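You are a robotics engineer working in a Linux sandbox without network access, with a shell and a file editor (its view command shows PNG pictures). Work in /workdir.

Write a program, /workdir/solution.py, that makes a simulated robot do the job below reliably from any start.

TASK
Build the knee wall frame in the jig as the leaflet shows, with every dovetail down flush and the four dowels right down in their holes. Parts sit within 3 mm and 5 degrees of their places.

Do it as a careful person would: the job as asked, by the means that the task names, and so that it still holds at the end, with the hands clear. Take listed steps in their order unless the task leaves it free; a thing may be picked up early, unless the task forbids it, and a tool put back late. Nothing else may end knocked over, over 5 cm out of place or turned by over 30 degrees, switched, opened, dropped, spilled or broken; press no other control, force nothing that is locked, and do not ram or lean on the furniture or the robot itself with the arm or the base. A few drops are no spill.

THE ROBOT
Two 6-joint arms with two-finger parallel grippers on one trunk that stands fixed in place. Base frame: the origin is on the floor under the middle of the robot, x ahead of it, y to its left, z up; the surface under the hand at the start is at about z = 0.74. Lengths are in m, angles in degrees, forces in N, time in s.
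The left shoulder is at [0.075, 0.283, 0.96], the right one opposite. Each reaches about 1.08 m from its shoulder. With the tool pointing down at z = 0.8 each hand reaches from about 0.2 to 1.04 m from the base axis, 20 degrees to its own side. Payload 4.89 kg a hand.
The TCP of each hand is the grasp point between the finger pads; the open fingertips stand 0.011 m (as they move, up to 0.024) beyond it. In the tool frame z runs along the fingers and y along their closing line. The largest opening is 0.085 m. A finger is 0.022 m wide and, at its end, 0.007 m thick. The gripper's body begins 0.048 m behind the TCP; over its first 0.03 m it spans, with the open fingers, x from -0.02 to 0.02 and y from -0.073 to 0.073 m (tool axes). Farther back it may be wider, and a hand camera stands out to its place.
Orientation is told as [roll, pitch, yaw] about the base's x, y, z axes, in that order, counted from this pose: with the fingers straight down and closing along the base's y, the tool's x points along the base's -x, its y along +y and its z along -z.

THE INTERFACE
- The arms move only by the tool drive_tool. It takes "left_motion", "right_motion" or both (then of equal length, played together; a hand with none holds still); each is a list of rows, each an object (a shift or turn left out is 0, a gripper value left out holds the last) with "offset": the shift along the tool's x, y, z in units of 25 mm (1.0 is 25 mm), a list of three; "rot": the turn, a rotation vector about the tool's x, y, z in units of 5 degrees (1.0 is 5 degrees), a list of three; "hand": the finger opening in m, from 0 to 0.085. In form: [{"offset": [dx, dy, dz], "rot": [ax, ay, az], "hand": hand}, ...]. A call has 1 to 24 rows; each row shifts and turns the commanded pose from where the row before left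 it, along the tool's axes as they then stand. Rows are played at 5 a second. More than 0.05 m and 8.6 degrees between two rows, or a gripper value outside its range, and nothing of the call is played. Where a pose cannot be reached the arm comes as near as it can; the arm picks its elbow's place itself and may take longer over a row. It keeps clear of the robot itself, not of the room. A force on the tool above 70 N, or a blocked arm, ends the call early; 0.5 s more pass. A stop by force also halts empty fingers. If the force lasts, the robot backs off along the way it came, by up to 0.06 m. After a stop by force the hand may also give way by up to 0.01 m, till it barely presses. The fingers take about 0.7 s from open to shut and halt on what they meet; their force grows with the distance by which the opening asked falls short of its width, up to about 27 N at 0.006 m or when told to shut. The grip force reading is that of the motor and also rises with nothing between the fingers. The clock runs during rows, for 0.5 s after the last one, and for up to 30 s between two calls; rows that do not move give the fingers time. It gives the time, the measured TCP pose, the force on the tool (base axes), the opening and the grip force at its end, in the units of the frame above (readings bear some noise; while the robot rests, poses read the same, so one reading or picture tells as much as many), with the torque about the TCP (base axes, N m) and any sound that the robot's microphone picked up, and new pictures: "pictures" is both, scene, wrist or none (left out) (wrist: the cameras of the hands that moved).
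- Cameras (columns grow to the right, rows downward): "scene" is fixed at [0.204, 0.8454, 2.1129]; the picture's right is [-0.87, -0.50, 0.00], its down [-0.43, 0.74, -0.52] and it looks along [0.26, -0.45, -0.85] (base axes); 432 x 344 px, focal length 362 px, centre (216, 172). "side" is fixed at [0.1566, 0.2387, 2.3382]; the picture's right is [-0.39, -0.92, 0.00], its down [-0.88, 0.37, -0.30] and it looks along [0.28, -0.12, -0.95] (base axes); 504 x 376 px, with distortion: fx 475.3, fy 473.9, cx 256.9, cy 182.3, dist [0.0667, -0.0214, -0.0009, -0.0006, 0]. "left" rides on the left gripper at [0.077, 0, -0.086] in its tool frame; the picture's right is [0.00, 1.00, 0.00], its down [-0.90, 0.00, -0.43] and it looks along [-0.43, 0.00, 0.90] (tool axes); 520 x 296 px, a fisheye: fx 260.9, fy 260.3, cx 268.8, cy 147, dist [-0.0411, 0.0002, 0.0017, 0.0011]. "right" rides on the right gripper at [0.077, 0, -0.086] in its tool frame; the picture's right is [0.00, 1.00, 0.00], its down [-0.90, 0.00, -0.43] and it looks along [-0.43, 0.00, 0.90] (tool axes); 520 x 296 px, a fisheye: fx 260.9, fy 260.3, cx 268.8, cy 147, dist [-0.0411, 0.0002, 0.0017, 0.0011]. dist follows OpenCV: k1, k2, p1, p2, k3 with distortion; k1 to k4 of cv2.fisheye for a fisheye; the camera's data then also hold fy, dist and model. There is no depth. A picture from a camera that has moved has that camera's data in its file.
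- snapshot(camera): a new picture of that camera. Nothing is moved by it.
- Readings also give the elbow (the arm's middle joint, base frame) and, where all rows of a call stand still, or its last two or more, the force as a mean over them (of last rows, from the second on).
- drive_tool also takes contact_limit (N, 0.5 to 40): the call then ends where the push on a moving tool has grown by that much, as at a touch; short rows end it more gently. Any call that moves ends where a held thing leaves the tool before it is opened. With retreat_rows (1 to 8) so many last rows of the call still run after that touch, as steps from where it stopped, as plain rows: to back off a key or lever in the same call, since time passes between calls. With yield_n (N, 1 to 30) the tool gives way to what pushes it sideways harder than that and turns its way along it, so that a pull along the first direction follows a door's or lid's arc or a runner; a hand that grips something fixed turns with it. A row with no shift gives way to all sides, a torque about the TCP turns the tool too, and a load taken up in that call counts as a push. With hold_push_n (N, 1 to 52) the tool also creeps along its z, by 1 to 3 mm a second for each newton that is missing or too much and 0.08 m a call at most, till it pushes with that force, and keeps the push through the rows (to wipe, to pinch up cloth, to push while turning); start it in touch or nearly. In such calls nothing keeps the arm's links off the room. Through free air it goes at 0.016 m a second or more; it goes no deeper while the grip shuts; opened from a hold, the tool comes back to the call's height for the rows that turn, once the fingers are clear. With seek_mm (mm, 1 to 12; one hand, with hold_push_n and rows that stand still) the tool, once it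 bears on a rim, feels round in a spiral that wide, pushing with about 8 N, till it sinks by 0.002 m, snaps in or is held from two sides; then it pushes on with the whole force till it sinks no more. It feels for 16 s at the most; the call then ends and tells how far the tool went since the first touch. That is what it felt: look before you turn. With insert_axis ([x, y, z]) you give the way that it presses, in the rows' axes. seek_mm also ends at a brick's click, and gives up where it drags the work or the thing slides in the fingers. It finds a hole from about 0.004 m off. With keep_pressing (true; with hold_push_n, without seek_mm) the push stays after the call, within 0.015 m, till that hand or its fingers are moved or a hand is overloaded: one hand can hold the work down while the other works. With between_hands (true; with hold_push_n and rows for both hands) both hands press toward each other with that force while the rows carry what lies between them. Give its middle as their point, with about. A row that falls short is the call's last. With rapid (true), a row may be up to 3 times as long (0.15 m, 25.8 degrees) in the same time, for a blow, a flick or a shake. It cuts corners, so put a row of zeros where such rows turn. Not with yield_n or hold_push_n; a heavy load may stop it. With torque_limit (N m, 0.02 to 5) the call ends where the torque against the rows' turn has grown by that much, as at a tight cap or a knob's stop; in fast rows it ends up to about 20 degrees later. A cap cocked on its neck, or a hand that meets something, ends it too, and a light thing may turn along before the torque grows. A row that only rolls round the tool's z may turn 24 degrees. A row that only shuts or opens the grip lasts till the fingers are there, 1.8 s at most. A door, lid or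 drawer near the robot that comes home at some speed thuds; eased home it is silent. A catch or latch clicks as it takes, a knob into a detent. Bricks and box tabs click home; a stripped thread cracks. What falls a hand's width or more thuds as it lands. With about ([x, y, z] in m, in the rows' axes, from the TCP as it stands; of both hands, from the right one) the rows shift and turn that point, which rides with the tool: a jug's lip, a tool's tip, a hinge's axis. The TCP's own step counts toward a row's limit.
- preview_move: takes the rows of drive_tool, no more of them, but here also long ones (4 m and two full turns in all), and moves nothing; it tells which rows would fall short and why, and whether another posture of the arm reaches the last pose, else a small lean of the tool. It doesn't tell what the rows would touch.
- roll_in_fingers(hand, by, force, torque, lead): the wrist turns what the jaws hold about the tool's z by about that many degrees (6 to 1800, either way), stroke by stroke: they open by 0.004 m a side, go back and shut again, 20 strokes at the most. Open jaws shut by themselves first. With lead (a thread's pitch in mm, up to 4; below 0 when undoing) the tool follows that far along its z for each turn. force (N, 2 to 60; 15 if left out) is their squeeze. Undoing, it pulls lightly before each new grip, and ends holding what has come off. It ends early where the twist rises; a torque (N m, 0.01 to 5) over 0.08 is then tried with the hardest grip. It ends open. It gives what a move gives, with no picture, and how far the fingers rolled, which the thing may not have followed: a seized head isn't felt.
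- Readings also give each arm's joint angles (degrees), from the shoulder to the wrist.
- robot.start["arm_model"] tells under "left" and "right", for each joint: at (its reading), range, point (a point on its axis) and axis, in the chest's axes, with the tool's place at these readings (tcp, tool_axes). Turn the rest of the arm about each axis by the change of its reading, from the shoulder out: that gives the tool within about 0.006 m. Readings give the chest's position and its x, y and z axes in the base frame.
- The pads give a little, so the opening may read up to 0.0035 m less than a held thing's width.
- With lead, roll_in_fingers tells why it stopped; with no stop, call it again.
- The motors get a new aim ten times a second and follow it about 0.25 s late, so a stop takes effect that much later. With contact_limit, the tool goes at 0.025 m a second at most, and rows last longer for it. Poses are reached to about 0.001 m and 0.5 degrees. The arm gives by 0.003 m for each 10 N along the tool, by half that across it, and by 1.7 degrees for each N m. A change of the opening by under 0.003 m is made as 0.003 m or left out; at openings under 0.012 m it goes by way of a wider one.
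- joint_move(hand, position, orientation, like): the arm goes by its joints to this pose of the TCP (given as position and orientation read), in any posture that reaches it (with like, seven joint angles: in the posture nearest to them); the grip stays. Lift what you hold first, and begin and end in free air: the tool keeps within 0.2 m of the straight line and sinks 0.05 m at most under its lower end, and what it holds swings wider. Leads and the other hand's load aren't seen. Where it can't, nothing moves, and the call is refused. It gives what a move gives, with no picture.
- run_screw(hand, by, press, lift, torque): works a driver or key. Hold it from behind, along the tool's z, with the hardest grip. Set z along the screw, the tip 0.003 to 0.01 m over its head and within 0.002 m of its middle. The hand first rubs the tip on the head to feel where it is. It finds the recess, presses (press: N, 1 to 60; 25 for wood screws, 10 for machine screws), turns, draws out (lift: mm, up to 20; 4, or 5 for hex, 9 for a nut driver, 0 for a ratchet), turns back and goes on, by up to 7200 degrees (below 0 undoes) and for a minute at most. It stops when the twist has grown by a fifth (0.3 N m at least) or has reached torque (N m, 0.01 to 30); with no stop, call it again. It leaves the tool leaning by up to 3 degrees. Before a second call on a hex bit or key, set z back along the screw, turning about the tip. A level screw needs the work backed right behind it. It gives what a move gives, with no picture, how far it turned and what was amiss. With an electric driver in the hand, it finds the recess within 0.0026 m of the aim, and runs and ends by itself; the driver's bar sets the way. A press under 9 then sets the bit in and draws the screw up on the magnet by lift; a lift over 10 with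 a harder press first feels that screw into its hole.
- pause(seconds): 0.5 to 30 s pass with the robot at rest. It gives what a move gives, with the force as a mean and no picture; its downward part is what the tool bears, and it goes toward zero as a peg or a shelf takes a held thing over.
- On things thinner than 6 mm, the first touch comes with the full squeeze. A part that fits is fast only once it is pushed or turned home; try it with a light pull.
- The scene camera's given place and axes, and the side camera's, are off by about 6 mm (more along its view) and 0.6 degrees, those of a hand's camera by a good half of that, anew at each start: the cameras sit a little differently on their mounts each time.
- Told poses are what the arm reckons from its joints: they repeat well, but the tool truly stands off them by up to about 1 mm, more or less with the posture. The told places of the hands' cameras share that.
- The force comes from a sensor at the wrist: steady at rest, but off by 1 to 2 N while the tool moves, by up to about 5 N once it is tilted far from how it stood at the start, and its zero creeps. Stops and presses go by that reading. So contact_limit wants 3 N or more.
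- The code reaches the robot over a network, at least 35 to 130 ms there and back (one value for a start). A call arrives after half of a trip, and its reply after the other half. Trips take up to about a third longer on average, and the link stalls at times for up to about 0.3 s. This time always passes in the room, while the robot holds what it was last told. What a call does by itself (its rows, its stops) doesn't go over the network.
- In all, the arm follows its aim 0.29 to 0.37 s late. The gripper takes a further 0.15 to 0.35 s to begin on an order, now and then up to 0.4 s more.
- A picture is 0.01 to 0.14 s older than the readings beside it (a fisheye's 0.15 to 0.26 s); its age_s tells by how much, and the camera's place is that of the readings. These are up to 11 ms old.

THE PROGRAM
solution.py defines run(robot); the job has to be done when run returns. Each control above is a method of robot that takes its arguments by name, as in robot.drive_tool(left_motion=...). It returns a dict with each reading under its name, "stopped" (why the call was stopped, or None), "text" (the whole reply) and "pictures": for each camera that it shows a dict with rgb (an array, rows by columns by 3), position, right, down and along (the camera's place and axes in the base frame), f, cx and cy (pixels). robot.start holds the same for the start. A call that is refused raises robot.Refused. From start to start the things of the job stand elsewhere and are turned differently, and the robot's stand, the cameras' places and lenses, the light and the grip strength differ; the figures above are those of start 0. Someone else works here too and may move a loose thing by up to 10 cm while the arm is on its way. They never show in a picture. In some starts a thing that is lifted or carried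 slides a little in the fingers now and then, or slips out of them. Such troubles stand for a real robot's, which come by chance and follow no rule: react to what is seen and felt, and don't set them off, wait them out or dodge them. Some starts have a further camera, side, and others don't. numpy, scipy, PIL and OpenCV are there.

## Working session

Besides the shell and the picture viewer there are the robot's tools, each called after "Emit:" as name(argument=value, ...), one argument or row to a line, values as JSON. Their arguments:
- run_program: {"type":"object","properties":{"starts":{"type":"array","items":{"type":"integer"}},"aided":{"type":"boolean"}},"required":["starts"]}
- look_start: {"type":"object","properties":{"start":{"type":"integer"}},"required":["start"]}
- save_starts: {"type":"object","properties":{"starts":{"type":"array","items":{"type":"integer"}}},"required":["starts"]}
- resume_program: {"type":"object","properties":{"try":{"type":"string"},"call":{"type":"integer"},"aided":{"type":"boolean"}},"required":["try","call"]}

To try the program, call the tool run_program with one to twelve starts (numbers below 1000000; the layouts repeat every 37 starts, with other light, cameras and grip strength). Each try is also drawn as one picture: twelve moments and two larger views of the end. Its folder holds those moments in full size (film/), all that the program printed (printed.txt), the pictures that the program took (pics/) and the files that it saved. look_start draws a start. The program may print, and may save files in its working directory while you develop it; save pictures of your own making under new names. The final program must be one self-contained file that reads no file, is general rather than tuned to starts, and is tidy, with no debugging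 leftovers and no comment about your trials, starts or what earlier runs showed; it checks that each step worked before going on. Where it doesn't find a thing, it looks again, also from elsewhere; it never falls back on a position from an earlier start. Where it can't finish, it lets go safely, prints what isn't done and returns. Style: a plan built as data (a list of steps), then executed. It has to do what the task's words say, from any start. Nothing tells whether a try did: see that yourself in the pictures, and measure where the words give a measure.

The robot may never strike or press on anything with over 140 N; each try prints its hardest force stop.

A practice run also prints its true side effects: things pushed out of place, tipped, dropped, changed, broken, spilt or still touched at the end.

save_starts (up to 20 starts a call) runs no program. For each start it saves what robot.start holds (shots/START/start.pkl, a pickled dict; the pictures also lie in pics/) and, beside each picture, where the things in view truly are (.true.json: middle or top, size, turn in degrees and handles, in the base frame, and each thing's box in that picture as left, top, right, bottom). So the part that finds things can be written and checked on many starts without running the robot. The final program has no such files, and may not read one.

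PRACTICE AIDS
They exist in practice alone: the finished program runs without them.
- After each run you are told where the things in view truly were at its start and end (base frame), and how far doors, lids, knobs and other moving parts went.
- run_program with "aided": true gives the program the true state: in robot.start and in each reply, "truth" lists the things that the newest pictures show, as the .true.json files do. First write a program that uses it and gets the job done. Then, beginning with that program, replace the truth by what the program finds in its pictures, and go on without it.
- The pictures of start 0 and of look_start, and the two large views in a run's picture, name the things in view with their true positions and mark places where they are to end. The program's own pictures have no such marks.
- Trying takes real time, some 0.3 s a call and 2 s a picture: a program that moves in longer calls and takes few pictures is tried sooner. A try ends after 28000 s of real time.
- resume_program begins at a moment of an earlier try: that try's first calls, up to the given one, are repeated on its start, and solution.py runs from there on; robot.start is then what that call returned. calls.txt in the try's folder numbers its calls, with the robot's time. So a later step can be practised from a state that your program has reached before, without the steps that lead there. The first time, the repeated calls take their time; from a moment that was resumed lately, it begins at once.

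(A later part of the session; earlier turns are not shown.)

```bash
cd /workdir; ls; cat mk.sh; wc -l src/*.py main.py solution.py; ls runs | tail -30
```

```text
__pycache__
hk.sh
main.py
mk.sh
old
pics
runs
shots
solution.py
src
start0
tmp
#!/bin/bash
cd /workdir; cat src/a_geo.py src/b_vis.py src/c_arm.py src/d_job.py > main.py
if [ "$1" = final ]; then cp main.py solution.py; else cat main.py src/devtail.py > solution.py; fi
python3 -m py_compile solution.py && wc -l main.py
   549 src/a_geo.py
   546 src/b_vis.py
   145 src/c_arm.py
   795 src/d_job.py
    71 src/devtail.py
    51 src/harness.py
    65 src/rolltest.py
    28 src/stat.py
  2035 main.py
  2106 solution.py
  6391 total
023_start139
023_start140
023_start141
023_start142
024_start143
024_start144
024_start145
024_start146
025_start147
025_start148
025_start149
025_start150
025_start151
025_start152
025_start153
025_start154
025_start155
025_start156
025_start157
025_start158
026_start159
026_start160
026_start161
026_start162
026_start163
026_start164
026_start165
026_start166
026_start167
026_start168
```

```bash
cd /workdir; ./mk.sh; cat src/devtail.py; cat tmp/ok.py
```

```text
2035 main.py


# ======== development logging
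import pickle as _pk, time as _tm, traceback as _tb, builtins as _bi
_LOG, _REC = [], []
def _log(*a): _LOG.append(' '.join(str(x) for x in a))
def _f(v, k=1000, n=1): return '[' + ' '.join(f'{x*k:.{n}f}' for x in np.ravel(v)) + ']'
def _p(m): return _f(m[:3, 3]) + _f(Rotation.from_matrix(m[:3, :3]).as_euler('xyz', degrees=True), 1)
class _Proxy:
    def __init__(s, r): s.r, s.start, s.Refused, s.n = r, r.start, r.Refused, 0
    def __getattr__(s, name):
        def call(**kw):
            s.n += 1
            try: R = getattr(s.r, name)(**kw)
            except s.Refused as e:
                _REC.append(str(e)); _log(f'#{s.n} REFUSED', e); raise
            c = dict(R); c['pictures'] = {k: {a: b for a, b in v.items() if a != 'rgb'} for k, v in (R.get('pictures') or {}).items()}; _REC.append(c)
            h = 'left' if 'left_motion' in kw else 'right'
            o = {k: v for k, v in kw.items() if 'motion' not in k}
            if 'pictures' in o: _log(f'#{s.n} pic {h}', [(t['name'][:5], t['centre'], t['yaw'], t['tilt']) for t in R.get('truth', []) if np.linalg.norm(np.subtract(t['centre'], R[h + '_position'])[:2]) < 0.06] or '')
            else: _log(f'#{s.n} {h[0]} t{R["t"]:.0f} n{len(kw.get(h + "_motion", []))}', _f(R[h + '_position']), _f(R[h + '_orientation'], 1), 'F' + _f(R[h + '_contact_force'], 1), 'T' + _f(R[h + '_wrist_torque'], 1, 2), f'g{R[h + "_finger_gap"]*1000:.1f}', o or '', R['stopped'] or '')
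            return R
        return call
_fit = fit
_quiet = [0]
def fit(views, things, *a, **k):
    P = [t.pose for t in things]; _fit(views, things, *a, **k)
    if k.get('calibrate'): _log('   calib', _p(things[0].pose), _f(things[0].support, 1, 2), [_f(twist_between(np.eye(4), c.mount) * [1e3, 1e3, 1e3, 1, 1, 1], 1, 2) for c in dict.fromkeys(v.camera for v in views)])
    elif not _quiet[0]:
        for t, p in zip(things, P):
            _log('   fit', 'held' if k.get('held') else '', getattr(t.shape, 'name', type(t.shape).__name__), 'moved', _f(twist_between(p, t.pose) * [1e3, 1e3, 1e3, 1, 1, 1], 1, 2), 'sup', _f(t.support, 1, 2), _p(t.pose), ('tool ' + _p(inverse(views[0].tool) @ t.pose)) if k.get('held') else '')
def _wrap(cls, name, before=None, after=None):
    old = getattr(cls, name)
    def new(s, *a, **k):
        if before: before(s, *a)
        r = old(s, *a, **k)
        if after: after(s, r, *a)
        return r
    setattr(cls, name, new)
def _q(n): _quiet[0] += n
def _n(t): return t.shape.name[:5] + ('' if not isinstance(t.shape, Toppled) else '/side' if t.shape.width > 0.05 else '/down') + ('/lying' if t.shape is LYING_DOWEL else '')
def _stock(s): _log('   stock', '; '.join(_n(t) + _p(t.pose) + _f(t.support, 1, 2) for t in s.bench.loose))
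_find_held = find_held
def find_held(view, shape, grip):
    _q(1); t = _find_held(view, shape, grip); _q(-1)
    _log('   held', type(shape).__name__, *(('moved', _f(twist_between(view.tool @ grip, t.pose) * [1e3, 1e3, 1e3, 1, 1, 1], 1, 1), 'sup', _f(t.support, 1, 2), _p(t.pose), 'tool', _p(inverse(view.tool) @ t.pose)) if t else ('NONE', _p(grip))))
    return t
_wrap(Builder, 'survey', lambda s, *a: _q(1), lambda s, r, *a: (_q(-1), _stock(s)))
_seen = []
def _insp(s, r, site):
    _q(-1); _log('   found', '; '.join(_n(t) + _p(t.pose) + _f(t.support, 1, 2) for t in s.bench.loose if t not in _seen), 'unknown', _f(r), 'missing', [k.name for k in s.missing().elements()])
    T = {(t['name'][:10], tuple(t['centre']), t['yaw'], t['tilt']) for R in _REC[-14:] if isinstance(R, dict) for t in R.get('truth', []) if np.linalg.norm(np.subtract(t['centre'], site)[:2]) < 0.3 and (t['tilt'] > 1 or not 0.77 < t['centre'][2] < 0.81)}
    if T: _log('   truth', T)
def _insp0(s, site): _q(1); _seen[:] = s.bench.loose; _log('   SITE', _f(site))
_wrap(Builder, 'inspect', _insp0, _insp)
_wrap(Builder, 'set_part', lambda s, st: _log('==', st))
_wrap(Builder, 'roll_over', lambda s, st: _log('   ROLL'))
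_wrap(Builder, 'move_aside', lambda s, st: _log('   ASIDE'))
_wrap(Builder, 'slide', lambda s, st: _log('   SLIDE'))
_wrap(Builder, 'reach_for', lambda s, r: _log('   route', _n(r.part), r.arm.name, 'cost', round(r.cost), 'open', round(r.hold.opening, 3), 'grip', _p(r.hold.grip), 'grasp', _p(r.grasp @ FINGERS_DOWN), 'seat', _p(r.seat) if r.seat is not None else ''))
def print(*a): _log('!!', *a); _bi.print(*[str(x)[:150] for x in a])
_run = run
def run(robot):
    t0 = _tm.process_time()
    try: _run(_Proxy(robot))
    except BaseException: _log(_tb.format_exc()); _bi.print(_tb.format_exc()[-600:])
    finally:
        _log('cpu', round(_tm.process_time() - t0))
        open('log.txt', 'w').write('\n'.join(_LOG) + '\n')
        st = dict(robot.start); st['pictures'] = {}
        _pk.dump((st, _REC), open('rec.pkl', 'wb'))
import sys,glob,re
for f in sorted(glob.glob(f'/workdir/runs/{sys.argv[1]}_*/log.txt')):
    t=open(f).read(); print(f.split('/')[-2],'DONE' if 'built and dow' in t else 'FAIL','slips',len(re.findall(r'^#.*held thing left',t,re.M)),'forced',t.count('FORCED'),'sites',t.count('SITE'),'roll',t.count('ROLL'),'aside',t.count('ASIDE'),'slide',t.count('SLIDE'),re.findall(r'cpu \d+',t))
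```

Emit:
run_program(
  starts=[169,170,171,172,173,174,175,176,177,178,179,180],
  aided=true,
)

```text
start 169: the program ran to its end; ended at 866 s after 380 calls; force stops 0; side effects: none; picture: runs/027_start169/film.png
truly, at the start (base frame, m): wall plate middle [0.656, 0.33, 0.772], turned -179.0 degrees; wall plate middle [0.651, -0.31, 0.772], turned 0.0 degrees; end stud middle [0.632, 0.478, 0.772], turned 1.0 degrees; end stud middle [0.642, -0.4, 0.772], turned 1.0 degrees; jamb stud middle [0.544, 0.412, 0.772], turned -1.0 degrees; jamb stud middle [0.555, -0.474, 0.772], turned 0.0 degrees; hatch rail middle [0.519, 0.543, 0.772], turned 2.0 degrees; hatch rail middle [0.69, -0.579, 0.772], turned -169.0 degrees; dovetailed nogging middle [0.884, 0.499, 0.771], turned 7.0 degrees; dovetailed nogging middle [0.98, -0.332, 0.771], turned 69.0 degrees; jack stud middle [0.706, 0.585, 0.771], turned 3.0 degrees; jack stud middle [0.504, -0.605, 0.771], turned -56.0 degrees; locating dowel middle [0.895, -0.063, 0.777], turned -90.0 degrees; locating dowel middle [0.895, -0.108, 0.777], turned -90.0 degrees; locating dowel middle [0.895, -0.153, 0.777], turned -90.0 degrees; locating dowel middle [0.895, -0.198, 0.777], turned -90.0 degrees
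truly, at the end (base frame, m): wall plate middle [0.444, 0.0, 0.784], turned -90.0 degrees; wall plate middle [0.806, 0.001, 0.784], turned 90.0 degrees; end stud middle [0.625, 0.221, 0.784], turned 0.0 degrees; end stud middle [0.625, -0.221, 0.784], turned -180.0 degrees; jamb stud middle [0.625, 0.101, 0.784], turned 0.0 degrees; jamb stud middle [0.625, -0.101, 0.784], turned -180.0 degrees; hatch rail middle [0.537, 0.0, 0.784], turned -90.0 degrees; hatch rail middle [0.713, 0.0, 0.784], turned 90.0 degrees; dovetailed nogging middle [0.625, 0.162, 0.783], turned -90.0 degrees; dovetailed nogging middle [0.625, -0.16, 0.783], turned -90.0 degrees; jack stud middle [0.759, 0.0, 0.783], turned 0.0 degrees; jack stud middle [0.49, 0.0, 0.783], turned 0.0 degrees; locating dowel middle [0.814, 0.162, 0.807], turned -90.0 degrees; locating dowel middle [0.436, 0.161, 0.807], turned -94.0 degrees; locating dowel middle [0.815, -0.16, 0.807], turned -90.0 degrees; locating dowel middle [0.436, -0.161, 0.807], turned -90.0 degrees
Setback: the left arm was stopped: stopped in row 5 (left hand): the held thing left the tool; the commanded pose is now the measured one.
The frame is built and dowelled.

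start 170: the program ran to its end; ended at 779 s after 354 calls; force stops 0; side effects: none; picture: runs/027_start170/film.png
truly, at the start (base frame, m): wall plate middle [0.565, 0.319, 0.772], turned 176.0 degrees; wall plate middle [0.614, -0.301, 0.772], turned 3.0 degrees; end stud middle [0.498, 0.475, 0.772], turned -1.0 degrees; end stud middle [0.497, -0.376, 0.772], turned 3.0 degrees; jamb stud middle [0.555, 0.401, 0.772], turned -1.0 degrees; jamb stud middle [0.553, -0.473, 0.772], turned 6.0 degrees; hatch rail middle [0.419, 0.575, 0.772], turned 161.0 degrees; hatch rail middle [0.59, -0.585, 0.772], turned -178.0 degrees; dovetailed nogging middle [0.784, 0.483, 0.771], turned -78.0 degrees; dovetailed nogging middle [0.987, -0.388, 0.771], turned -102.0 degrees; jack stud middle [0.635, 0.577, 0.771], turned 17.0 degrees; jack stud middle [0.397, -0.615, 0.771], turned -146.0 degrees; locating dowel middle [0.845, -0.063, 0.777], turned -90.0 degrees; locating dowel middle [0.845, -0.108, 0.777], turned -90.0 degrees; locating dowel middle [0.845, -0.153, 0.777], turned -90.0 degrees; locating dowel middle [0.845, -0.198, 0.777], turned -90.0 degrees
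truly, at the end (base frame, m): wall plate middle [0.394, 0.0, 0.784], turned -90.0 degrees; wall plate middle [0.756, 0.0, 0.784], turned 90.0 degrees; end stud middle [0.575, 0.221, 0.784], turned 0.0 degrees; end stud middle [0.575, -0.221, 0.784], turned -180.0 degrees; jamb stud middle [0.575, 0.101, 0.784], turned 0.0 degrees; jamb stud middle [0.575, -0.101, 0.784], turned -180.0 degrees; hatch rail middle [0.663, 0.0, 0.784], turned 90.0 degrees; hatch rail middle [0.487, 0.0, 0.784], turned -90.0 degrees; dovetailed nogging middle [0.575, 0.16, 0.783], turned -90.0 degrees; dovetailed nogging middle [0.575, -0.161, 0.783], turned -90.0 degrees; jack stud middle [0.71, 0.0, 0.783], turned 0.0 degrees; jack stud middle [0.44, 0.0, 0.783], turned -180.0 degrees; locating dowel middle [0.764, 0.161, 0.807], turned -90.0 degrees; locating dowel middle [0.386, 0.161, 0.807], turned -70.0 degrees; locating dowel middle [0.764, -0.161, 0.807], turned -90.0 degrees; locating dowel middle [0.386, -0.161, 0.807], turned -90.0 degrees
The frame is built and dowelled.

start 171: the program ran to its end; ended at 850 s after 381 calls; force stops 0; side effects: none; picture: runs/027_start171/film.png
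truly, at the start (base frame, m): wall plate middle [0.561, 0.368, 0.772], turned 176.0 degrees; wall plate middle [0.69, -0.269, 0.772], turned 1.0 degrees; end stud middle [0.543, 0.522, 0.772], turned -1.0 degrees; end stud middle [0.528, -0.336, 0.772], turned 0.0 degrees; jamb stud middle [0.518, 0.451, 0.772], turned -1.0 degrees; jamb stud middle [0.536, -0.403, 0.772], turned 0.0 degrees; hatch rail middle [0.452, 0.648, 0.772], turned -36.0 degrees; hatch rail middle [0.641, -0.525, 0.772], turned -155.0 degrees; dovetailed nogging middle [0.61, 0.628, 0.771], turned -141.0 degrees; dovetailed nogging middle [0.814, -0.385, 0.771], turned 141.0 degrees; jack stud middle [0.785, 0.547, 0.771], turned 96.0 degrees; jack stud middle [0.428, -0.5, 0.771], turned -3.0 degrees; locating dowel middle [0.845, -0.013, 0.777], turned -90.0 degrees; locating dowel middle [0.845, -0.058, 0.777], turned -90.0 degrees; locating dowel middle [0.845, -0.103, 0.777], turned -90.0 degrees; locating dowel middle [0.845, -0.148, 0.777], turned -90.0 degrees
truly, at the end (base frame, m): wall plate middle [0.394, 0.05, 0.784], turned -90.0 degrees; wall plate middle [0.756, 0.05, 0.784], turned 90.0 degrees; end stud middle [0.575, 0.271, 0.784], turned 0.0 degrees; end stud middle [0.575, -0.171, 0.784], turned 180.0 degrees; jamb stud middle [0.575, 0.151, 0.784], turned 0.0 degrees; jamb stud middle [0.575, -0.051, 0.784], turned -180.0 degrees; hatch rail middle [0.487, 0.05, 0.784], turned -90.0 degrees; hatch rail middle [0.663, 0.05, 0.784], turned 90.0 degrees; dovetailed nogging middle [0.575, 0.212, 0.783], turned 90.0 degrees; dovetailed nogging middle [0.575, -0.111, 0.783], turned 90.0 degrees; jack stud middle [0.71, 0.05, 0.783], turned 180.0 degrees; jack stud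 middle [0.44, 0.05, 0.783], turned 0.0 degrees; locating dowel middle [0.764, 0.211, 0.807], turned -90.0 degrees; locating dowel middle [0.386, 0.211, 0.807], turned -90.0 degrees; locating dowel middle [0.764, -0.111, 0.807], turned -90.0 degrees; locating dowel middle [0.385, -0.111, 0.807], turned -90.0 degrees
Setback: the fingers met something on the way to the jack stud.
The frame is built and dowelled.

start 172: the program ran to its end; ended at 790 s after 358 calls; force stops 0; side effects: none; picture: runs/027_start172/film.png
truly, at the start (base frame, m): wall plate middle [0.525, 0.467, 0.772], turned 177.0 degrees; wall plate middle [0.642, -0.163, 0.772], turned 6.0 degrees; end stud middle [0.443, 0.62, 0.772], turned -1.0 degrees; end stud middle [0.48, -0.247, 0.772], turned 0.0 degrees; jamb stud middle [0.462, 0.557, 0.772], turned 1.0 degrees; jamb stud middle [0.517, -0.308, 0.772], turned 1.0 degrees; hatch rail middle [0.408, 0.723, 0.772], turned 2.0 degrees; hatch rail middle [0.688, -0.432, 0.772], turned -148.0 degrees; dovetailed nogging middle [0.734, 0.684, 0.771], turned 3.0 degrees; dovetailed nogging middle [0.83, -0.287, 0.771], turned 46.0 degrees; jack stud middle [0.766, 0.592, 0.771], turned -86.0 degrees; jack stud middle [0.36, -0.402, 0.771], turned -122.0 degrees; locating dowel middle [0.795, 0.087, 0.777], turned -90.0 degrees; locating dowel middle [0.795, 0.042, 0.777], turned -90.0 degrees; locating dowel middle [0.795, -0.003, 0.777], turned -90.0 degrees; locating dowel middle [0.795, -0.048, 0.777], turned -90.0 degrees
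truly, at the end (base frame, m): wall plate middle [0.344, 0.15, 0.784], turned -90.0 degrees; wall plate middle [0.706, 0.15, 0.784], turned 90.0 degrees; end stud middle [0.525, 0.371, 0.784], turned 0.0 degrees; end stud middle [0.525, -0.072, 0.784], turned 180.0 degrees; jamb stud middle [0.525, 0.251, 0.784], turned 0.0 degrees; jamb stud middle [0.525, 0.048, 0.784], turned 180.0 degrees; hatch rail middle [0.613, 0.15, 0.784], turned 90.0 degrees; hatch rail middle [0.437, 0.15, 0.784], turned -90.0 degrees; dovetailed nogging middle [0.525, 0.31, 0.783], turned 90.0 degrees; dovetailed nogging middle [0.525, -0.012, 0.783], turned 90.0 degrees; jack stud middle [0.659, 0.15, 0.783], turned 0.0 degrees; jack stud middle [0.391, 0.15, 0.783], turned -180.0 degrees; locating dowel middle [0.713, 0.311, 0.807], turned -90.0 degrees; locating dowel middle [0.714, -0.011, 0.807], turned -91.0 degrees; locating dowel middle [0.335, 0.311, 0.807], turned -90.0 degrees; locating dowel middle [0.335, -0.012, 0.807], turned -90.0 degrees
The frame is built and dowelled.

start 173: the program ran to its end; ended at 1488 s after 662 calls; force stops 0; side effects: none; picture: runs/027_start173/film.png
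truly, at the start (base frame, m): wall plate middle [0.574, 0.302, 0.772], turned -178.0 degrees; wall plate middle [0.648, -0.298, 0.772], turned -177.0 degrees; end stud middle [0.596, 0.469, 0.772], turned 4.0 degrees; end stud middle [0.526, -0.407, 0.772], turned 0.0 degrees; jamb stud middle [0.545, 0.376, 0.772], turned -177.0 degrees; jamb stud middle [0.522, -0.481, 0.772], turned 2.0 degrees; hatch rail middle [0.45, 0.543, 0.772], turned 0.0 degrees; hatch rail middle [0.643, -0.587, 0.772], turned 31.0 degrees; dovetailed nogging middle [0.449, 0.616, 0.771], turned 26.0 degrees; dovetailed nogging middle [0.793, -0.423, 0.771], turned -70.0 degrees; jack stud middle [0.691, 0.573, 0.771], turned 73.0 degrees; jack stud middle [0.388, -0.588, 0.771], turned -47.0 degrees; locating dowel middle [0.845, -0.063, 0.777], turned -90.0 degrees; locating dowel middle [0.845, -0.108, 0.777], turned -90.0 degrees; locating dowel middle [0.845, -0.153, 0.777], turned -90.0 degrees; locating dowel middle [0.845, -0.198, 0.777], turned -90.0 degrees
truly, at the end (base frame, m): wall plate middle [0.394, 0.0, 0.784], turned -90.0 degrees; wall plate middle [0.756, -0.001, 0.784], turned 90.0 degrees; end stud middle [0.575, 0.221, 0.784], turned 0.0 degrees; end stud middle [0.575, -0.221, 0.784], turned 180.0 degrees; jamb stud middle [0.575, -0.102, 0.784], turned 180.0 degrees; jamb stud middle [0.575, 0.1, 0.784], turned 0.0 degrees; hatch rail middle [0.487, 0.0, 0.784], turned -90.0 degrees; hatch rail middle [0.662, -0.001, 0.784], turned 90.0 degrees; dovetailed nogging middle [0.575, 0.161, 0.783], turned -90.0 degrees; dovetailed nogging middle [0.575, -0.162, 0.783], turned -90.0 degrees; jack stud middle [0.708, -0.001, 0.783], turned 0.0 degrees; jack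 stud middle [0.441, -0.001, 0.783], turned 0.0 degrees; locating dowel middle [0.764, 0.16, 0.807], turned -82.0 degrees; locating dowel middle [0.764, -0.162, 0.807], turned -90.0 degrees; locating dowel middle [0.386, -0.162, 0.807], turned -57.0 degrees; locating dowel middle [0.386, 0.161, 0.807], turned -21.0 degrees
Setback: the right arm was stopped: stopped in row 14 (right hand): the held thing left the tool; the commanded pose is now the measured one.
Setback: the right arm was stopped: stopped in row 17 (right hand): the held thing left the tool; the commanded pose is now the measured one.
Setback: the dowel did not go into its hole.
Setback: the dowel did not go into its hole.
Setback: the dowel did not go into its hole.
Setback: the left arm was stopped: stopped in row 4 (left hand): the held thing left the tool; the commanded pose is now the measured one.
The frame is built and dowelled.

start 174: the program ran to its end; ended at 806 s after 362 calls; force stops 0; side effects: none; picture: runs/027_start174/film.png
truly, at the start (base frame, m): wall plate middle [0.621, 0.369, 0.772], turned -178.0 degrees; wall plate middle [0.671, -0.255, 0.772], turned 0.0 degrees; end stud middle [0.549, 0.53, 0.772], turned 0.0 degrees; end stud middle [0.497, -0.362, 0.772], turned -7.0 degrees; jamb stud middle [0.502, 0.453, 0.772], turned -4.0 degrees; jamb stud middle [0.529, -0.452, 0.772], turned 1.0 degrees; hatch rail middle [0.443, 0.629, 0.772], turned 0.0 degrees; hatch rail middle [0.759, -0.545, 0.772], turned 177.0 degrees; dovetailed nogging middle [0.694, 0.645, 0.771], turned -133.0 degrees; dovetailed nogging middle [0.899, -0.383, 0.771], turned -98.0 degrees; jack stud middle [0.795, 0.502, 0.771], turned 74.0 degrees; jack stud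 middle [0.465, -0.557, 0.771], turned -37.0 degrees; locating dowel middle [0.845, -0.013, 0.777], turned -90.0 degrees; locating dowel middle [0.845, -0.058, 0.777], turned -90.0 degrees; locating dowel middle [0.845, -0.103, 0.777], turned -90.0 degrees; locating dowel middle [0.845, -0.148, 0.777], turned -90.0 degrees
truly, at the end (base frame, m): wall plate middle [0.394, 0.05, 0.784], turned -90.0 degrees; wall plate middle [0.756, 0.05, 0.784], turned 90.0 degrees; end stud middle [0.575, 0.271, 0.784], turned 0.0 degrees; end stud middle [0.575, -0.171, 0.784], turned 180.0 degrees; jamb stud middle [0.576, 0.151, 0.784], turned 0.0 degrees; jamb stud middle [0.576, -0.051, 0.784], turned 180.0 degrees; hatch rail middle [0.488, 0.05, 0.784], turned -90.0 degrees; hatch rail middle [0.664, 0.05, 0.784], turned 90.0 degrees; dovetailed nogging middle [0.576, 0.212, 0.783], turned 90.0 degrees; dovetailed nogging middle [0.575, -0.111, 0.783], turned 90.0 degrees; jack stud middle [0.71, 0.05, 0.783], turned 0.0 degrees; jack stud middle [0.44, 0.05, 0.783], turned 0.0 degrees; locating dowel middle [0.764, 0.211, 0.807], turned -89.0 degrees; locating dowel middle [0.386, 0.212, 0.807], turned -90.0 degrees; locating dowel middle [0.764, -0.111, 0.807], turned -91.0 degrees; locating dowel middle [0.386, -0.111, 0.807], turned -90.0 degrees
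The frame is built and dowelled.

start 175: the program ran to its end; ended at 799 s after 354 calls; force stops 0; side effects: none; picture: runs/027_start175/film.png
truly, at the start (base frame, m): wall plate middle [0.667, 0.467, 0.772], turned -178.0 degrees; wall plate middle [0.63, -0.179, 0.772], turned 1.0 degrees; end stud middle [0.593, 0.626, 0.772], turned 2.0 degrees; end stud middle [0.575, -0.247, 0.772], turned -1.0 degrees; jamb stud middle [0.565, 0.548, 0.772], turned 4.0 degrees; jamb stud middle [0.576, -0.326, 0.772], turned -2.0 degrees; hatch rail middle [0.482, 0.739, 0.772], turned 146.0 degrees; hatch rail middle [0.713, -0.444, 0.772], turned -163.0 degrees; dovetailed nogging middle [0.646, 0.742, 0.771], turned -133.0 degrees; dovetailed nogging middle [0.864, -0.294, 0.771], turned 34.0 degrees; jack stud middle [0.908, 0.69, 0.771], turned -113.0 degrees; jack stud middle [0.492, -0.476, 0.771], turned -155.0 degrees; locating dowel middle [0.895, 0.087, 0.777], turned -90.0 degrees; locating dowel middle [0.895, 0.042, 0.777], turned -90.0 degrees; locating dowel middle [0.895, -0.003, 0.777], turned -90.0 degrees; locating dowel middle [0.895, -0.048, 0.777], turned -90.0 degrees
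truly, at the end (base frame, m): wall plate middle [0.806, 0.149, 0.784], turned 90.0 degrees; wall plate middle [0.444, 0.15, 0.784], turned -90.0 degrees; end stud middle [0.625, 0.371, 0.784], turned 0.0 degrees; end stud middle [0.626, -0.071, 0.784], turned 180.0 degrees; jamb stud middle [0.624, 0.251, 0.784], turned 0.0 degrees; jamb stud middle [0.625, 0.049, 0.784], turned 180.0 degrees; hatch rail middle [0.712, 0.149, 0.784], turned 90.0 degrees; hatch rail middle [0.537, 0.15, 0.784], turned -90.0 degrees; dovetailed nogging middle [0.625, 0.31, 0.783], turned -90.0 degrees; dovetailed nogging middle [0.625, -0.012, 0.783], turned 90.0 degrees; jack stud middle [0.759, 0.149, 0.783], turned -180.0 degrees; jack stud middle [0.491, 0.15, 0.783], turned 180.0 degrees; locating dowel middle [0.814, 0.31, 0.807], turned -90.0 degrees; locating dowel middle [0.814, -0.012, 0.807], turned -90.0 degrees; locating dowel middle [0.435, 0.312, 0.807], turned -90.0 degrees; locating dowel middle [0.437, -0.011, 0.807], turned -90.0 degrees
The frame is built and dowelled.

start 176: the program ran to its end; ended at 832 s after 369 calls; force stops 0; side effects: none; picture: runs/027_start176/film.png
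truly, at the start (base frame, m): wall plate middle [0.621, 0.301, 0.772], turned 177.0 degrees; wall plate middle [0.581, -0.308, 0.772], turned 3.0 degrees; end stud middle [0.52, 0.477, 0.772], turned 0.0 degrees; end stud middle [0.601, -0.398, 0.772], turned 0.0 degrees; jamb stud middle [0.539, 0.401, 0.772], turned 4.0 degrees; jamb stud middle [0.533, -0.468, 0.772], turned -4.0 degrees; hatch rail middle [0.516, 0.594, 0.772], turned -21.0 degrees; hatch rail middle [0.574, -0.57, 0.772], turned 4.0 degrees; dovetailed nogging middle [0.696, 0.57, 0.771], turned -80.0 degrees; dovetailed nogging middle [0.953, -0.241, 0.771], turned -24.0 degrees; jack stud middle [0.821, 0.373, 0.771], turned 170.0 degrees; jack stud middle [0.381, -0.577, 0.771], turned 111.0 degrees; locating dowel middle [0.845, -0.063, 0.777], turned -90.0 degrees; locating dowel middle [0.845, -0.108, 0.777], turned -90.0 degrees; locating dowel middle [0.845, -0.153, 0.777], turned -90.0 degrees; locating dowel middle [0.845, -0.198, 0.777], turned -90.0 degrees
truly, at the end (base frame, m): wall plate middle [0.756, 0.0, 0.784], turned 90.0 degrees; wall plate middle [0.394, 0.001, 0.784], turned -90.0 degrees; end stud middle [0.575, 0.222, 0.784], turned 0.0 degrees; end stud middle [0.575, -0.221, 0.784], turned 180.0 degrees; jamb stud middle [0.575, 0.101, 0.784], turned 0.0 degrees; jamb stud middle [0.575, -0.101, 0.784], turned 180.0 degrees; hatch rail middle [0.488, 0.0, 0.784], turned -90.0 degrees; hatch rail middle [0.663, 0.0, 0.784], turned 90.0 degrees; dovetailed nogging middle [0.575, 0.161, 0.783], turned 90.0 degrees; dovetailed nogging middle [0.575, -0.161, 0.783], turned 90.0 degrees; jack stud middle [0.709, 0.0, 0.783], turned 180.0 degrees; jack stud middle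 [0.441, 0.001, 0.783], turned 0.0 degrees; locating dowel middle [0.764, 0.161, 0.807], turned -90.0 degrees; locating dowel middle [0.386, 0.162, 0.807], turned -70.0 degrees; locating dowel middle [0.764, -0.161, 0.807], turned -90.0 degrees; locating dowel middle [0.385, -0.16, 0.807], turned -90.0 degrees
Setback: the jack stud is not in the fingers.
The frame is built and dowelled.

start 177: the program ran to its end; ended at 791 s after 358 calls; force stops 0; side effects: none; picture: runs/027_start177/film.png
truly, at the start (base frame, m): wall plate middle [0.606, 0.412, 0.772], turned 3.0 degrees; wall plate middle [0.886, -0.204, 0.772], turned 9.0 degrees; end stud middle [0.65, 0.57, 0.772], turned -175.0 degrees; end stud middle [0.563, -0.303, 0.772], turned -3.0 degrees; jamb stud middle [0.569, 0.48, 0.772], turned 0.0 degrees; jamb stud middle [0.58, -0.37, 0.772], turned 0.0 degrees; hatch rail middle [0.53, 0.667, 0.772], turned 1.0 degrees; hatch rail middle [0.82, -0.374, 0.772], turned 91.0 degrees; dovetailed nogging middle [0.718, 0.699, 0.771], turned -94.0 degrees; dovetailed nogging middle [0.989, -0.363, 0.771], turned 70.0 degrees; jack stud middle [0.805, 0.489, 0.771], turned 0.0 degrees; jack stud middle [0.507, -0.47, 0.771], turned -170.0 degrees; locating dowel middle [0.895, 0.037, 0.777], turned -90.0 degrees; locating dowel middle [0.895, -0.008, 0.777], turned -90.0 degrees; locating dowel middle [0.895, -0.053, 0.777], turned -90.0 degrees; locating dowel middle [0.895, -0.098, 0.777], turned -90.0 degrees
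truly, at the end (base frame, m): wall plate middle [0.806, 0.1, 0.784], turned 90.0 degrees; wall plate middle [0.444, 0.1, 0.784], turned -90.0 degrees; end stud middle [0.624, 0.321, 0.784], turned 0.0 degrees; end stud middle [0.626, -0.121, 0.784], turned 180.0 degrees; jamb stud middle [0.625, 0.201, 0.784], turned 0.0 degrees; jamb stud middle [0.626, -0.001, 0.784], turned -180.0 degrees; hatch rail middle [0.538, 0.1, 0.784], turned -90.0 degrees; hatch rail middle [0.713, 0.1, 0.784], turned 90.0 degrees; dovetailed nogging middle [0.625, 0.261, 0.783], turned 90.0 degrees; dovetailed nogging middle [0.626, -0.061, 0.783], turned -90.0 degrees; jack stud middle [0.76, 0.1, 0.783], turned 0.0 degrees; jack stud middle [0.49, 0.1, 0.783], turned 180.0 degrees; locating dowel middle [0.814, 0.261, 0.807], turned -90.0 degrees; locating dowel middle [0.436, 0.26, 0.807], turned -90.0 degrees; locating dowel middle [0.815, -0.061, 0.807], turned -90.0 degrees; locating dowel middle [0.436, -0.062, 0.807], turned -90.0 degrees
The frame is built and dowelled.

start 178: the program ran to its end; ended at 844 s after 379 calls; force stops 0; side effects: none; picture: runs/027_start178/film.png
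truly, at the start (base frame, m): wall plate middle [0.634, 0.365, 0.772], turned 174.0 degrees; wall plate middle [0.683, -0.269, 0.772], turned -1.0 degrees; end stud middle [0.574, 0.561, 0.772], turned 0.0 degrees; end stud middle [0.534, -0.351, 0.772], turned 174.0 degrees; jamb stud middle [0.588, 0.472, 0.772], turned -2.0 degrees; jamb stud middle [0.58, -0.42, 0.772], turned 0.0 degrees; hatch rail middle [0.502, 0.658, 0.772], turned 10.0 degrees; hatch rail middle [0.863, -0.523, 0.772], turned 170.0 degrees; dovetailed nogging middle [0.675, 0.655, 0.771], turned -150.0 degrees; dovetailed nogging middle [0.94, -0.378, 0.771], turned 50.0 degrees; jack stud middle [0.886, 0.553, 0.771], turned -50.0 degrees; jack stud middle [0.615, -0.534, 0.771], turned -155.0 degrees; locating dowel middle [0.895, -0.013, 0.777], turned -90.0 degrees; locating dowel middle [0.895, -0.058, 0.777], turned -90.0 degrees; locating dowel middle [0.895, -0.103, 0.777], turned -90.0 degrees; locating dowel middle [0.895, -0.148, 0.777], turned -90.0 degrees
truly, at the end (base frame, m): wall plate middle [0.444, 0.05, 0.784], turned -90.0 degrees; wall plate middle [0.806, 0.05, 0.784], turned 90.0 degrees; end stud middle [0.624, 0.271, 0.784], turned 0.0 degrees; end stud middle [0.625, -0.171, 0.784], turned -180.0 degrees; jamb stud middle [0.625, 0.151, 0.784], turned 0.0 degrees; jamb stud middle [0.625, -0.051, 0.784], turned 180.0 degrees; hatch rail middle [0.537, 0.05, 0.784], turned -90.0 degrees; hatch rail middle [0.713, 0.05, 0.784], turned 90.0 degrees; dovetailed nogging middle [0.625, 0.211, 0.783], turned 90.0 degrees; dovetailed nogging middle [0.625, -0.111, 0.783], turned 90.0 degrees; jack stud middle [0.76, 0.05, 0.783], turned 0.0 degrees; jack stud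 middle [0.491, 0.05, 0.783], turned -180.0 degrees; locating dowel middle [0.814, 0.211, 0.807], turned -90.0 degrees; locating dowel middle [0.436, 0.211, 0.807], turned -90.0 degrees; locating dowel middle [0.815, -0.111, 0.807], turned -90.0 degrees; locating dowel middle [0.436, -0.111, 0.807], turned -90.0 degrees
Setback: the nogging is not in the fingers.
The frame is built and dowelled.

start 179: the program ran to its end; ended at 871 s after 385 calls; force stops 0; side effects: none; picture: runs/027_start179/film.png
truly, at the start (base frame, m): wall plate middle [0.661, 0.399, 0.772], turned 177.0 degrees; wall plate middle [0.641, -0.201, 0.772], turned 2.0 degrees; end stud middle [0.615, 0.612, 0.772], turned 2.0 degrees; end stud middle [0.682, -0.523, 0.772], turned 172.0 degrees; jamb stud middle [0.639, 0.501, 0.772], turned 3.0 degrees; jamb stud middle [0.578, -0.291, 0.772], turned 1.0 degrees; hatch rail middle [0.487, 0.713, 0.772], turned 2.0 degrees; hatch rail middle [0.702, -0.383, 0.772], turned 23.0 degrees; dovetailed nogging middle [0.695, 0.706, 0.771], turned 33.0 degrees; dovetailed nogging middle [0.988, -0.315, 0.771], turned -3.0 degrees; jack stud middle [0.904, 0.605, 0.771], turned -42.0 degrees; jack stud middle [0.446, -0.482, 0.771], turned -81.0 degrees; locating dowel middle [0.895, 0.037, 0.777], turned -90.0 degrees; locating dowel middle [0.895, -0.008, 0.777], turned -90.0 degrees; locating dowel middle [0.895, -0.053, 0.777], turned -90.0 degrees; locating dowel middle [0.895, -0.098, 0.777], turned -90.0 degrees
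truly, at the end (base frame, m): wall plate middle [0.806, 0.099, 0.784], turned 90.0 degrees; wall plate middle [0.444, 0.1, 0.784], turned -90.0 degrees; end stud middle [0.625, 0.321, 0.784], turned 0.0 degrees; end stud middle [0.625, -0.122, 0.784], turned -180.0 degrees; jamb stud middle [0.625, 0.201, 0.784], turned 0.0 degrees; jamb stud middle [0.625, -0.002, 0.784], turned 180.0 degrees; hatch rail middle [0.537, 0.099, 0.784], turned -90.0 degrees; hatch rail middle [0.713, 0.099, 0.784], turned 90.0 degrees; dovetailed nogging middle [0.625, 0.261, 0.783], turned 90.0 degrees; dovetailed nogging middle [0.625, -0.062, 0.783], turned 90.0 degrees; jack stud middle [0.76, 0.1, 0.783], turned 0.0 degrees; jack stud middle [0.49, 0.099, 0.783], turned 0.0 degrees; locating dowel middle [0.814, 0.261, 0.807], turned -90.0 degrees; locating dowel middle [0.436, 0.26, 0.807], turned -136.0 degrees; locating dowel middle [0.814, -0.061, 0.807], turned -90.0 degrees; locating dowel middle [0.436, -0.062, 0.807], turned -90.0 degrees
Setback: the left arm was stopped: stopped in row 9 (left hand): the held thing left the tool; the commanded pose is now the measured one.
The frame is built and dowelled.

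start 180: the program ran to its end; ended at 787 s after 351 calls; force stops 0; side effects: none; picture: runs/027_start180/film.png
truly, at the start (base frame, m): wall plate middle [0.631, 0.466, 0.772], turned -176.0 degrees; wall plate middle [0.617, -0.17, 0.772], turned 3.0 degrees; end stud middle [0.58, 0.62, 0.772], turned 0.0 degrees; end stud middle [0.639, -0.244, 0.772], turned -179.0 degrees; jamb stud middle [0.589, 0.553, 0.772], turned 2.0 degrees; jamb stud middle [0.547, -0.314, 0.772], turned 2.0 degrees; hatch rail middle [0.516, 0.74, 0.772], turned -4.0 degrees; hatch rail middle [0.691, -0.387, 0.772], turned -2.0 degrees; dovetailed nogging middle [0.687, 0.738, 0.771], turned -77.0 degrees; dovetailed nogging middle [0.928, -0.322, 0.771], turned 34.0 degrees; jack stud middle [0.801, 0.669, 0.771], turned -92.0 degrees; jack stud middle [0.703, -0.467, 0.771], turned 39.0 degrees; locating dowel middle [0.895, 0.087, 0.777], turned -90.0 degrees; locating dowel middle [0.895, 0.042, 0.777], turned -90.0 degrees; locating dowel middle [0.895, -0.003, 0.777], turned -90.0 degrees; locating dowel middle [0.895, -0.048, 0.777], turned -90.0 degrees
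truly, at the end (base frame, m): wall plate middle [0.806, 0.15, 0.784], turned 90.0 degrees; wall plate middle [0.444, 0.151, 0.784], turned -90.0 degrees; end stud middle [0.625, 0.371, 0.784], turned 0.0 degrees; end stud middle [0.625, -0.071, 0.784], turned 180.0 degrees; jamb stud middle [0.625, 0.251, 0.784], turned 0.0 degrees; jamb stud middle [0.625, 0.049, 0.784], turned 180.0 degrees; hatch rail middle [0.537, 0.15, 0.784], turned -90.0 degrees; hatch rail middle [0.713, 0.15, 0.784], turned 90.0 degrees; dovetailed nogging middle [0.626, 0.311, 0.783], turned 90.0 degrees; dovetailed nogging middle [0.625, -0.011, 0.783], turned 90.0 degrees; jack stud middle [0.76, 0.15, 0.783], turned -180.0 degrees; jack stud middle [0.49, 0.15, 0.783], turned 0.0 degrees; locating dowel middle [0.814, 0.311, 0.807], turned -90.0 degrees; locating dowel middle [0.814, -0.01, 0.807], turned -90.0 degrees; locating dowel middle [0.436, 0.312, 0.807], turned -91.0 degrees; locating dowel middle [0.436, -0.01, 0.807], turned -90.0 degrees
The frame is built and dowelled.
```

```bash
cd /workdir; python3 tmp/ok.py 027; grep -n "!!\|^==\|ROLL\|ASIDE\|SLIDE\|SITE" runs/027_start173/log.txt | cut -c1-200
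```

```text
027_start169 DONE slips 1 forced 0 sites 1 roll 0 aside 0 slide 0 ['cpu 61']
027_start170 DONE slips 0 forced 0 sites 0 roll 0 aside 0 slide 0 ['cpu 59']
027_start171 DONE slips 0 forced 0 sites 1 roll 0 aside 0 slide 0 ['cpu 64']
027_start172 DONE slips 0 forced 0 sites 0 roll 0 aside 0 slide 0 ['cpu 56']
027_start173 DONE slips 3 forced 0 sites 10 roll 2 aside 4 slide 0 ['cpu 172']
027_start174 DONE slips 0 forced 0 sites 0 roll 0 aside 0 slide 0 ['cpu 66']
027_start175 DONE slips 0 forced 0 sites 0 roll 0 aside 0 slide 0 ['cpu 57']
027_start176 DONE slips 0 forced 0 sites 1 roll 0 aside 0 slide 0 ['cpu 67']
027_start177 DONE slips 0 forced 0 sites 0 roll 0 aside 0 slide 0 ['cpu 59']
027_start178 DONE slips 0 forced 0 sites 1 roll 0 aside 0 slide 0 ['cpu 65']
027_start179 DONE slips 1 forced 0 sites 1 roll 0 aside 0 slide 0 ['cpu 65']
027_start180 DONE slips 0 forced 0 sites 0 roll 0 aside 0 slide 0 ['cpu 50']
62:== wall plate at (+0.181, +0.000) in the jig
78:!! Setback: the right arm was stopped: stopped in row 14 (right hand): the held thing left the tool; the commanded pose is now the measured one.
81:== wall plate at (+0.181, +0.000) in the jig
82:   SITE [754.9 1.0 890.1]
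99:   ASIDE
117:   SITE [599.5 -109.8 792.3]
136:   ASIDE
152:   SITE [600.4 -110.3 790.2]
171:   ROLL
184:   SITE [621.2 -190.4 798.6]
216:!! Setback: the right arm was stopped: stopped in row 17 (right hand): the held thing left the tool; the commanded pose is now the measured one.
219:== wall plate at (+0.181, +0.000) in the jig
220:   SITE [620.3 -61.5 887.1]
236:   ASIDE
253:   SITE [600.0 -109.7 789.6]
272:   ROLL
286:   SITE [619.8 -190.1 798.7]
327:== wall plate at (-0.181, +0.000) in the jig
351:== end stud at (+0.000, -0.221) in the jig
381:== end stud at (+0.000, +0.221) in the jig
408:== jamb stud at (+0.000, -0.101) in the jig
433:== jamb stud at (+0.000, +0.101) in the jig
461:== nogging at (+0.000, -0.161) in the jig
489:== nogging at (+0.000, +0.161) in the jig
516:== hatch rail at (+0.088, +0.000) in the jig
542:== hatch rail at (-0.088, +0.000) in the jig
568:== jack stud at (+0.135, +0.000) in the jig
596:== jack stud at (-0.135, +0.000) in the jig
623:== dowel at (-0.189, -0.161) in the jig
641:!! Setback: the dowel did not go into its hole.
643:== dowel at (-0.189, -0.161) in the jig
653:!! Setback: the dowel did not go into its hole.
655:== dowel at (-0.189, -0.161) in the jig
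666:!! Setback: the dowel did not go into its hole.
676:== dowel at (-0.189, -0.161) in the jig
680:   SITE [401.2 -307.2 801.8]
720:== dowel at (+0.189, -0.161) in the jig
745:== dowel at (+0.189, +0.161) in the jig
757:!! Setback: the left arm was stopped: stopped in row 4 (left hand): the held thing left the tool; the commanded pose is now the measured one.
760:== dowel at (+0.189, +0.161) in the jig
765:   SITE [842.3 -63.2 904.3]
805:== dowel at (-0.189, +0.161) in the jig
806:   ASIDE
823:   SITE [425.5 -332.7 753.8]
865:!! The frame is built and dowelled.
```

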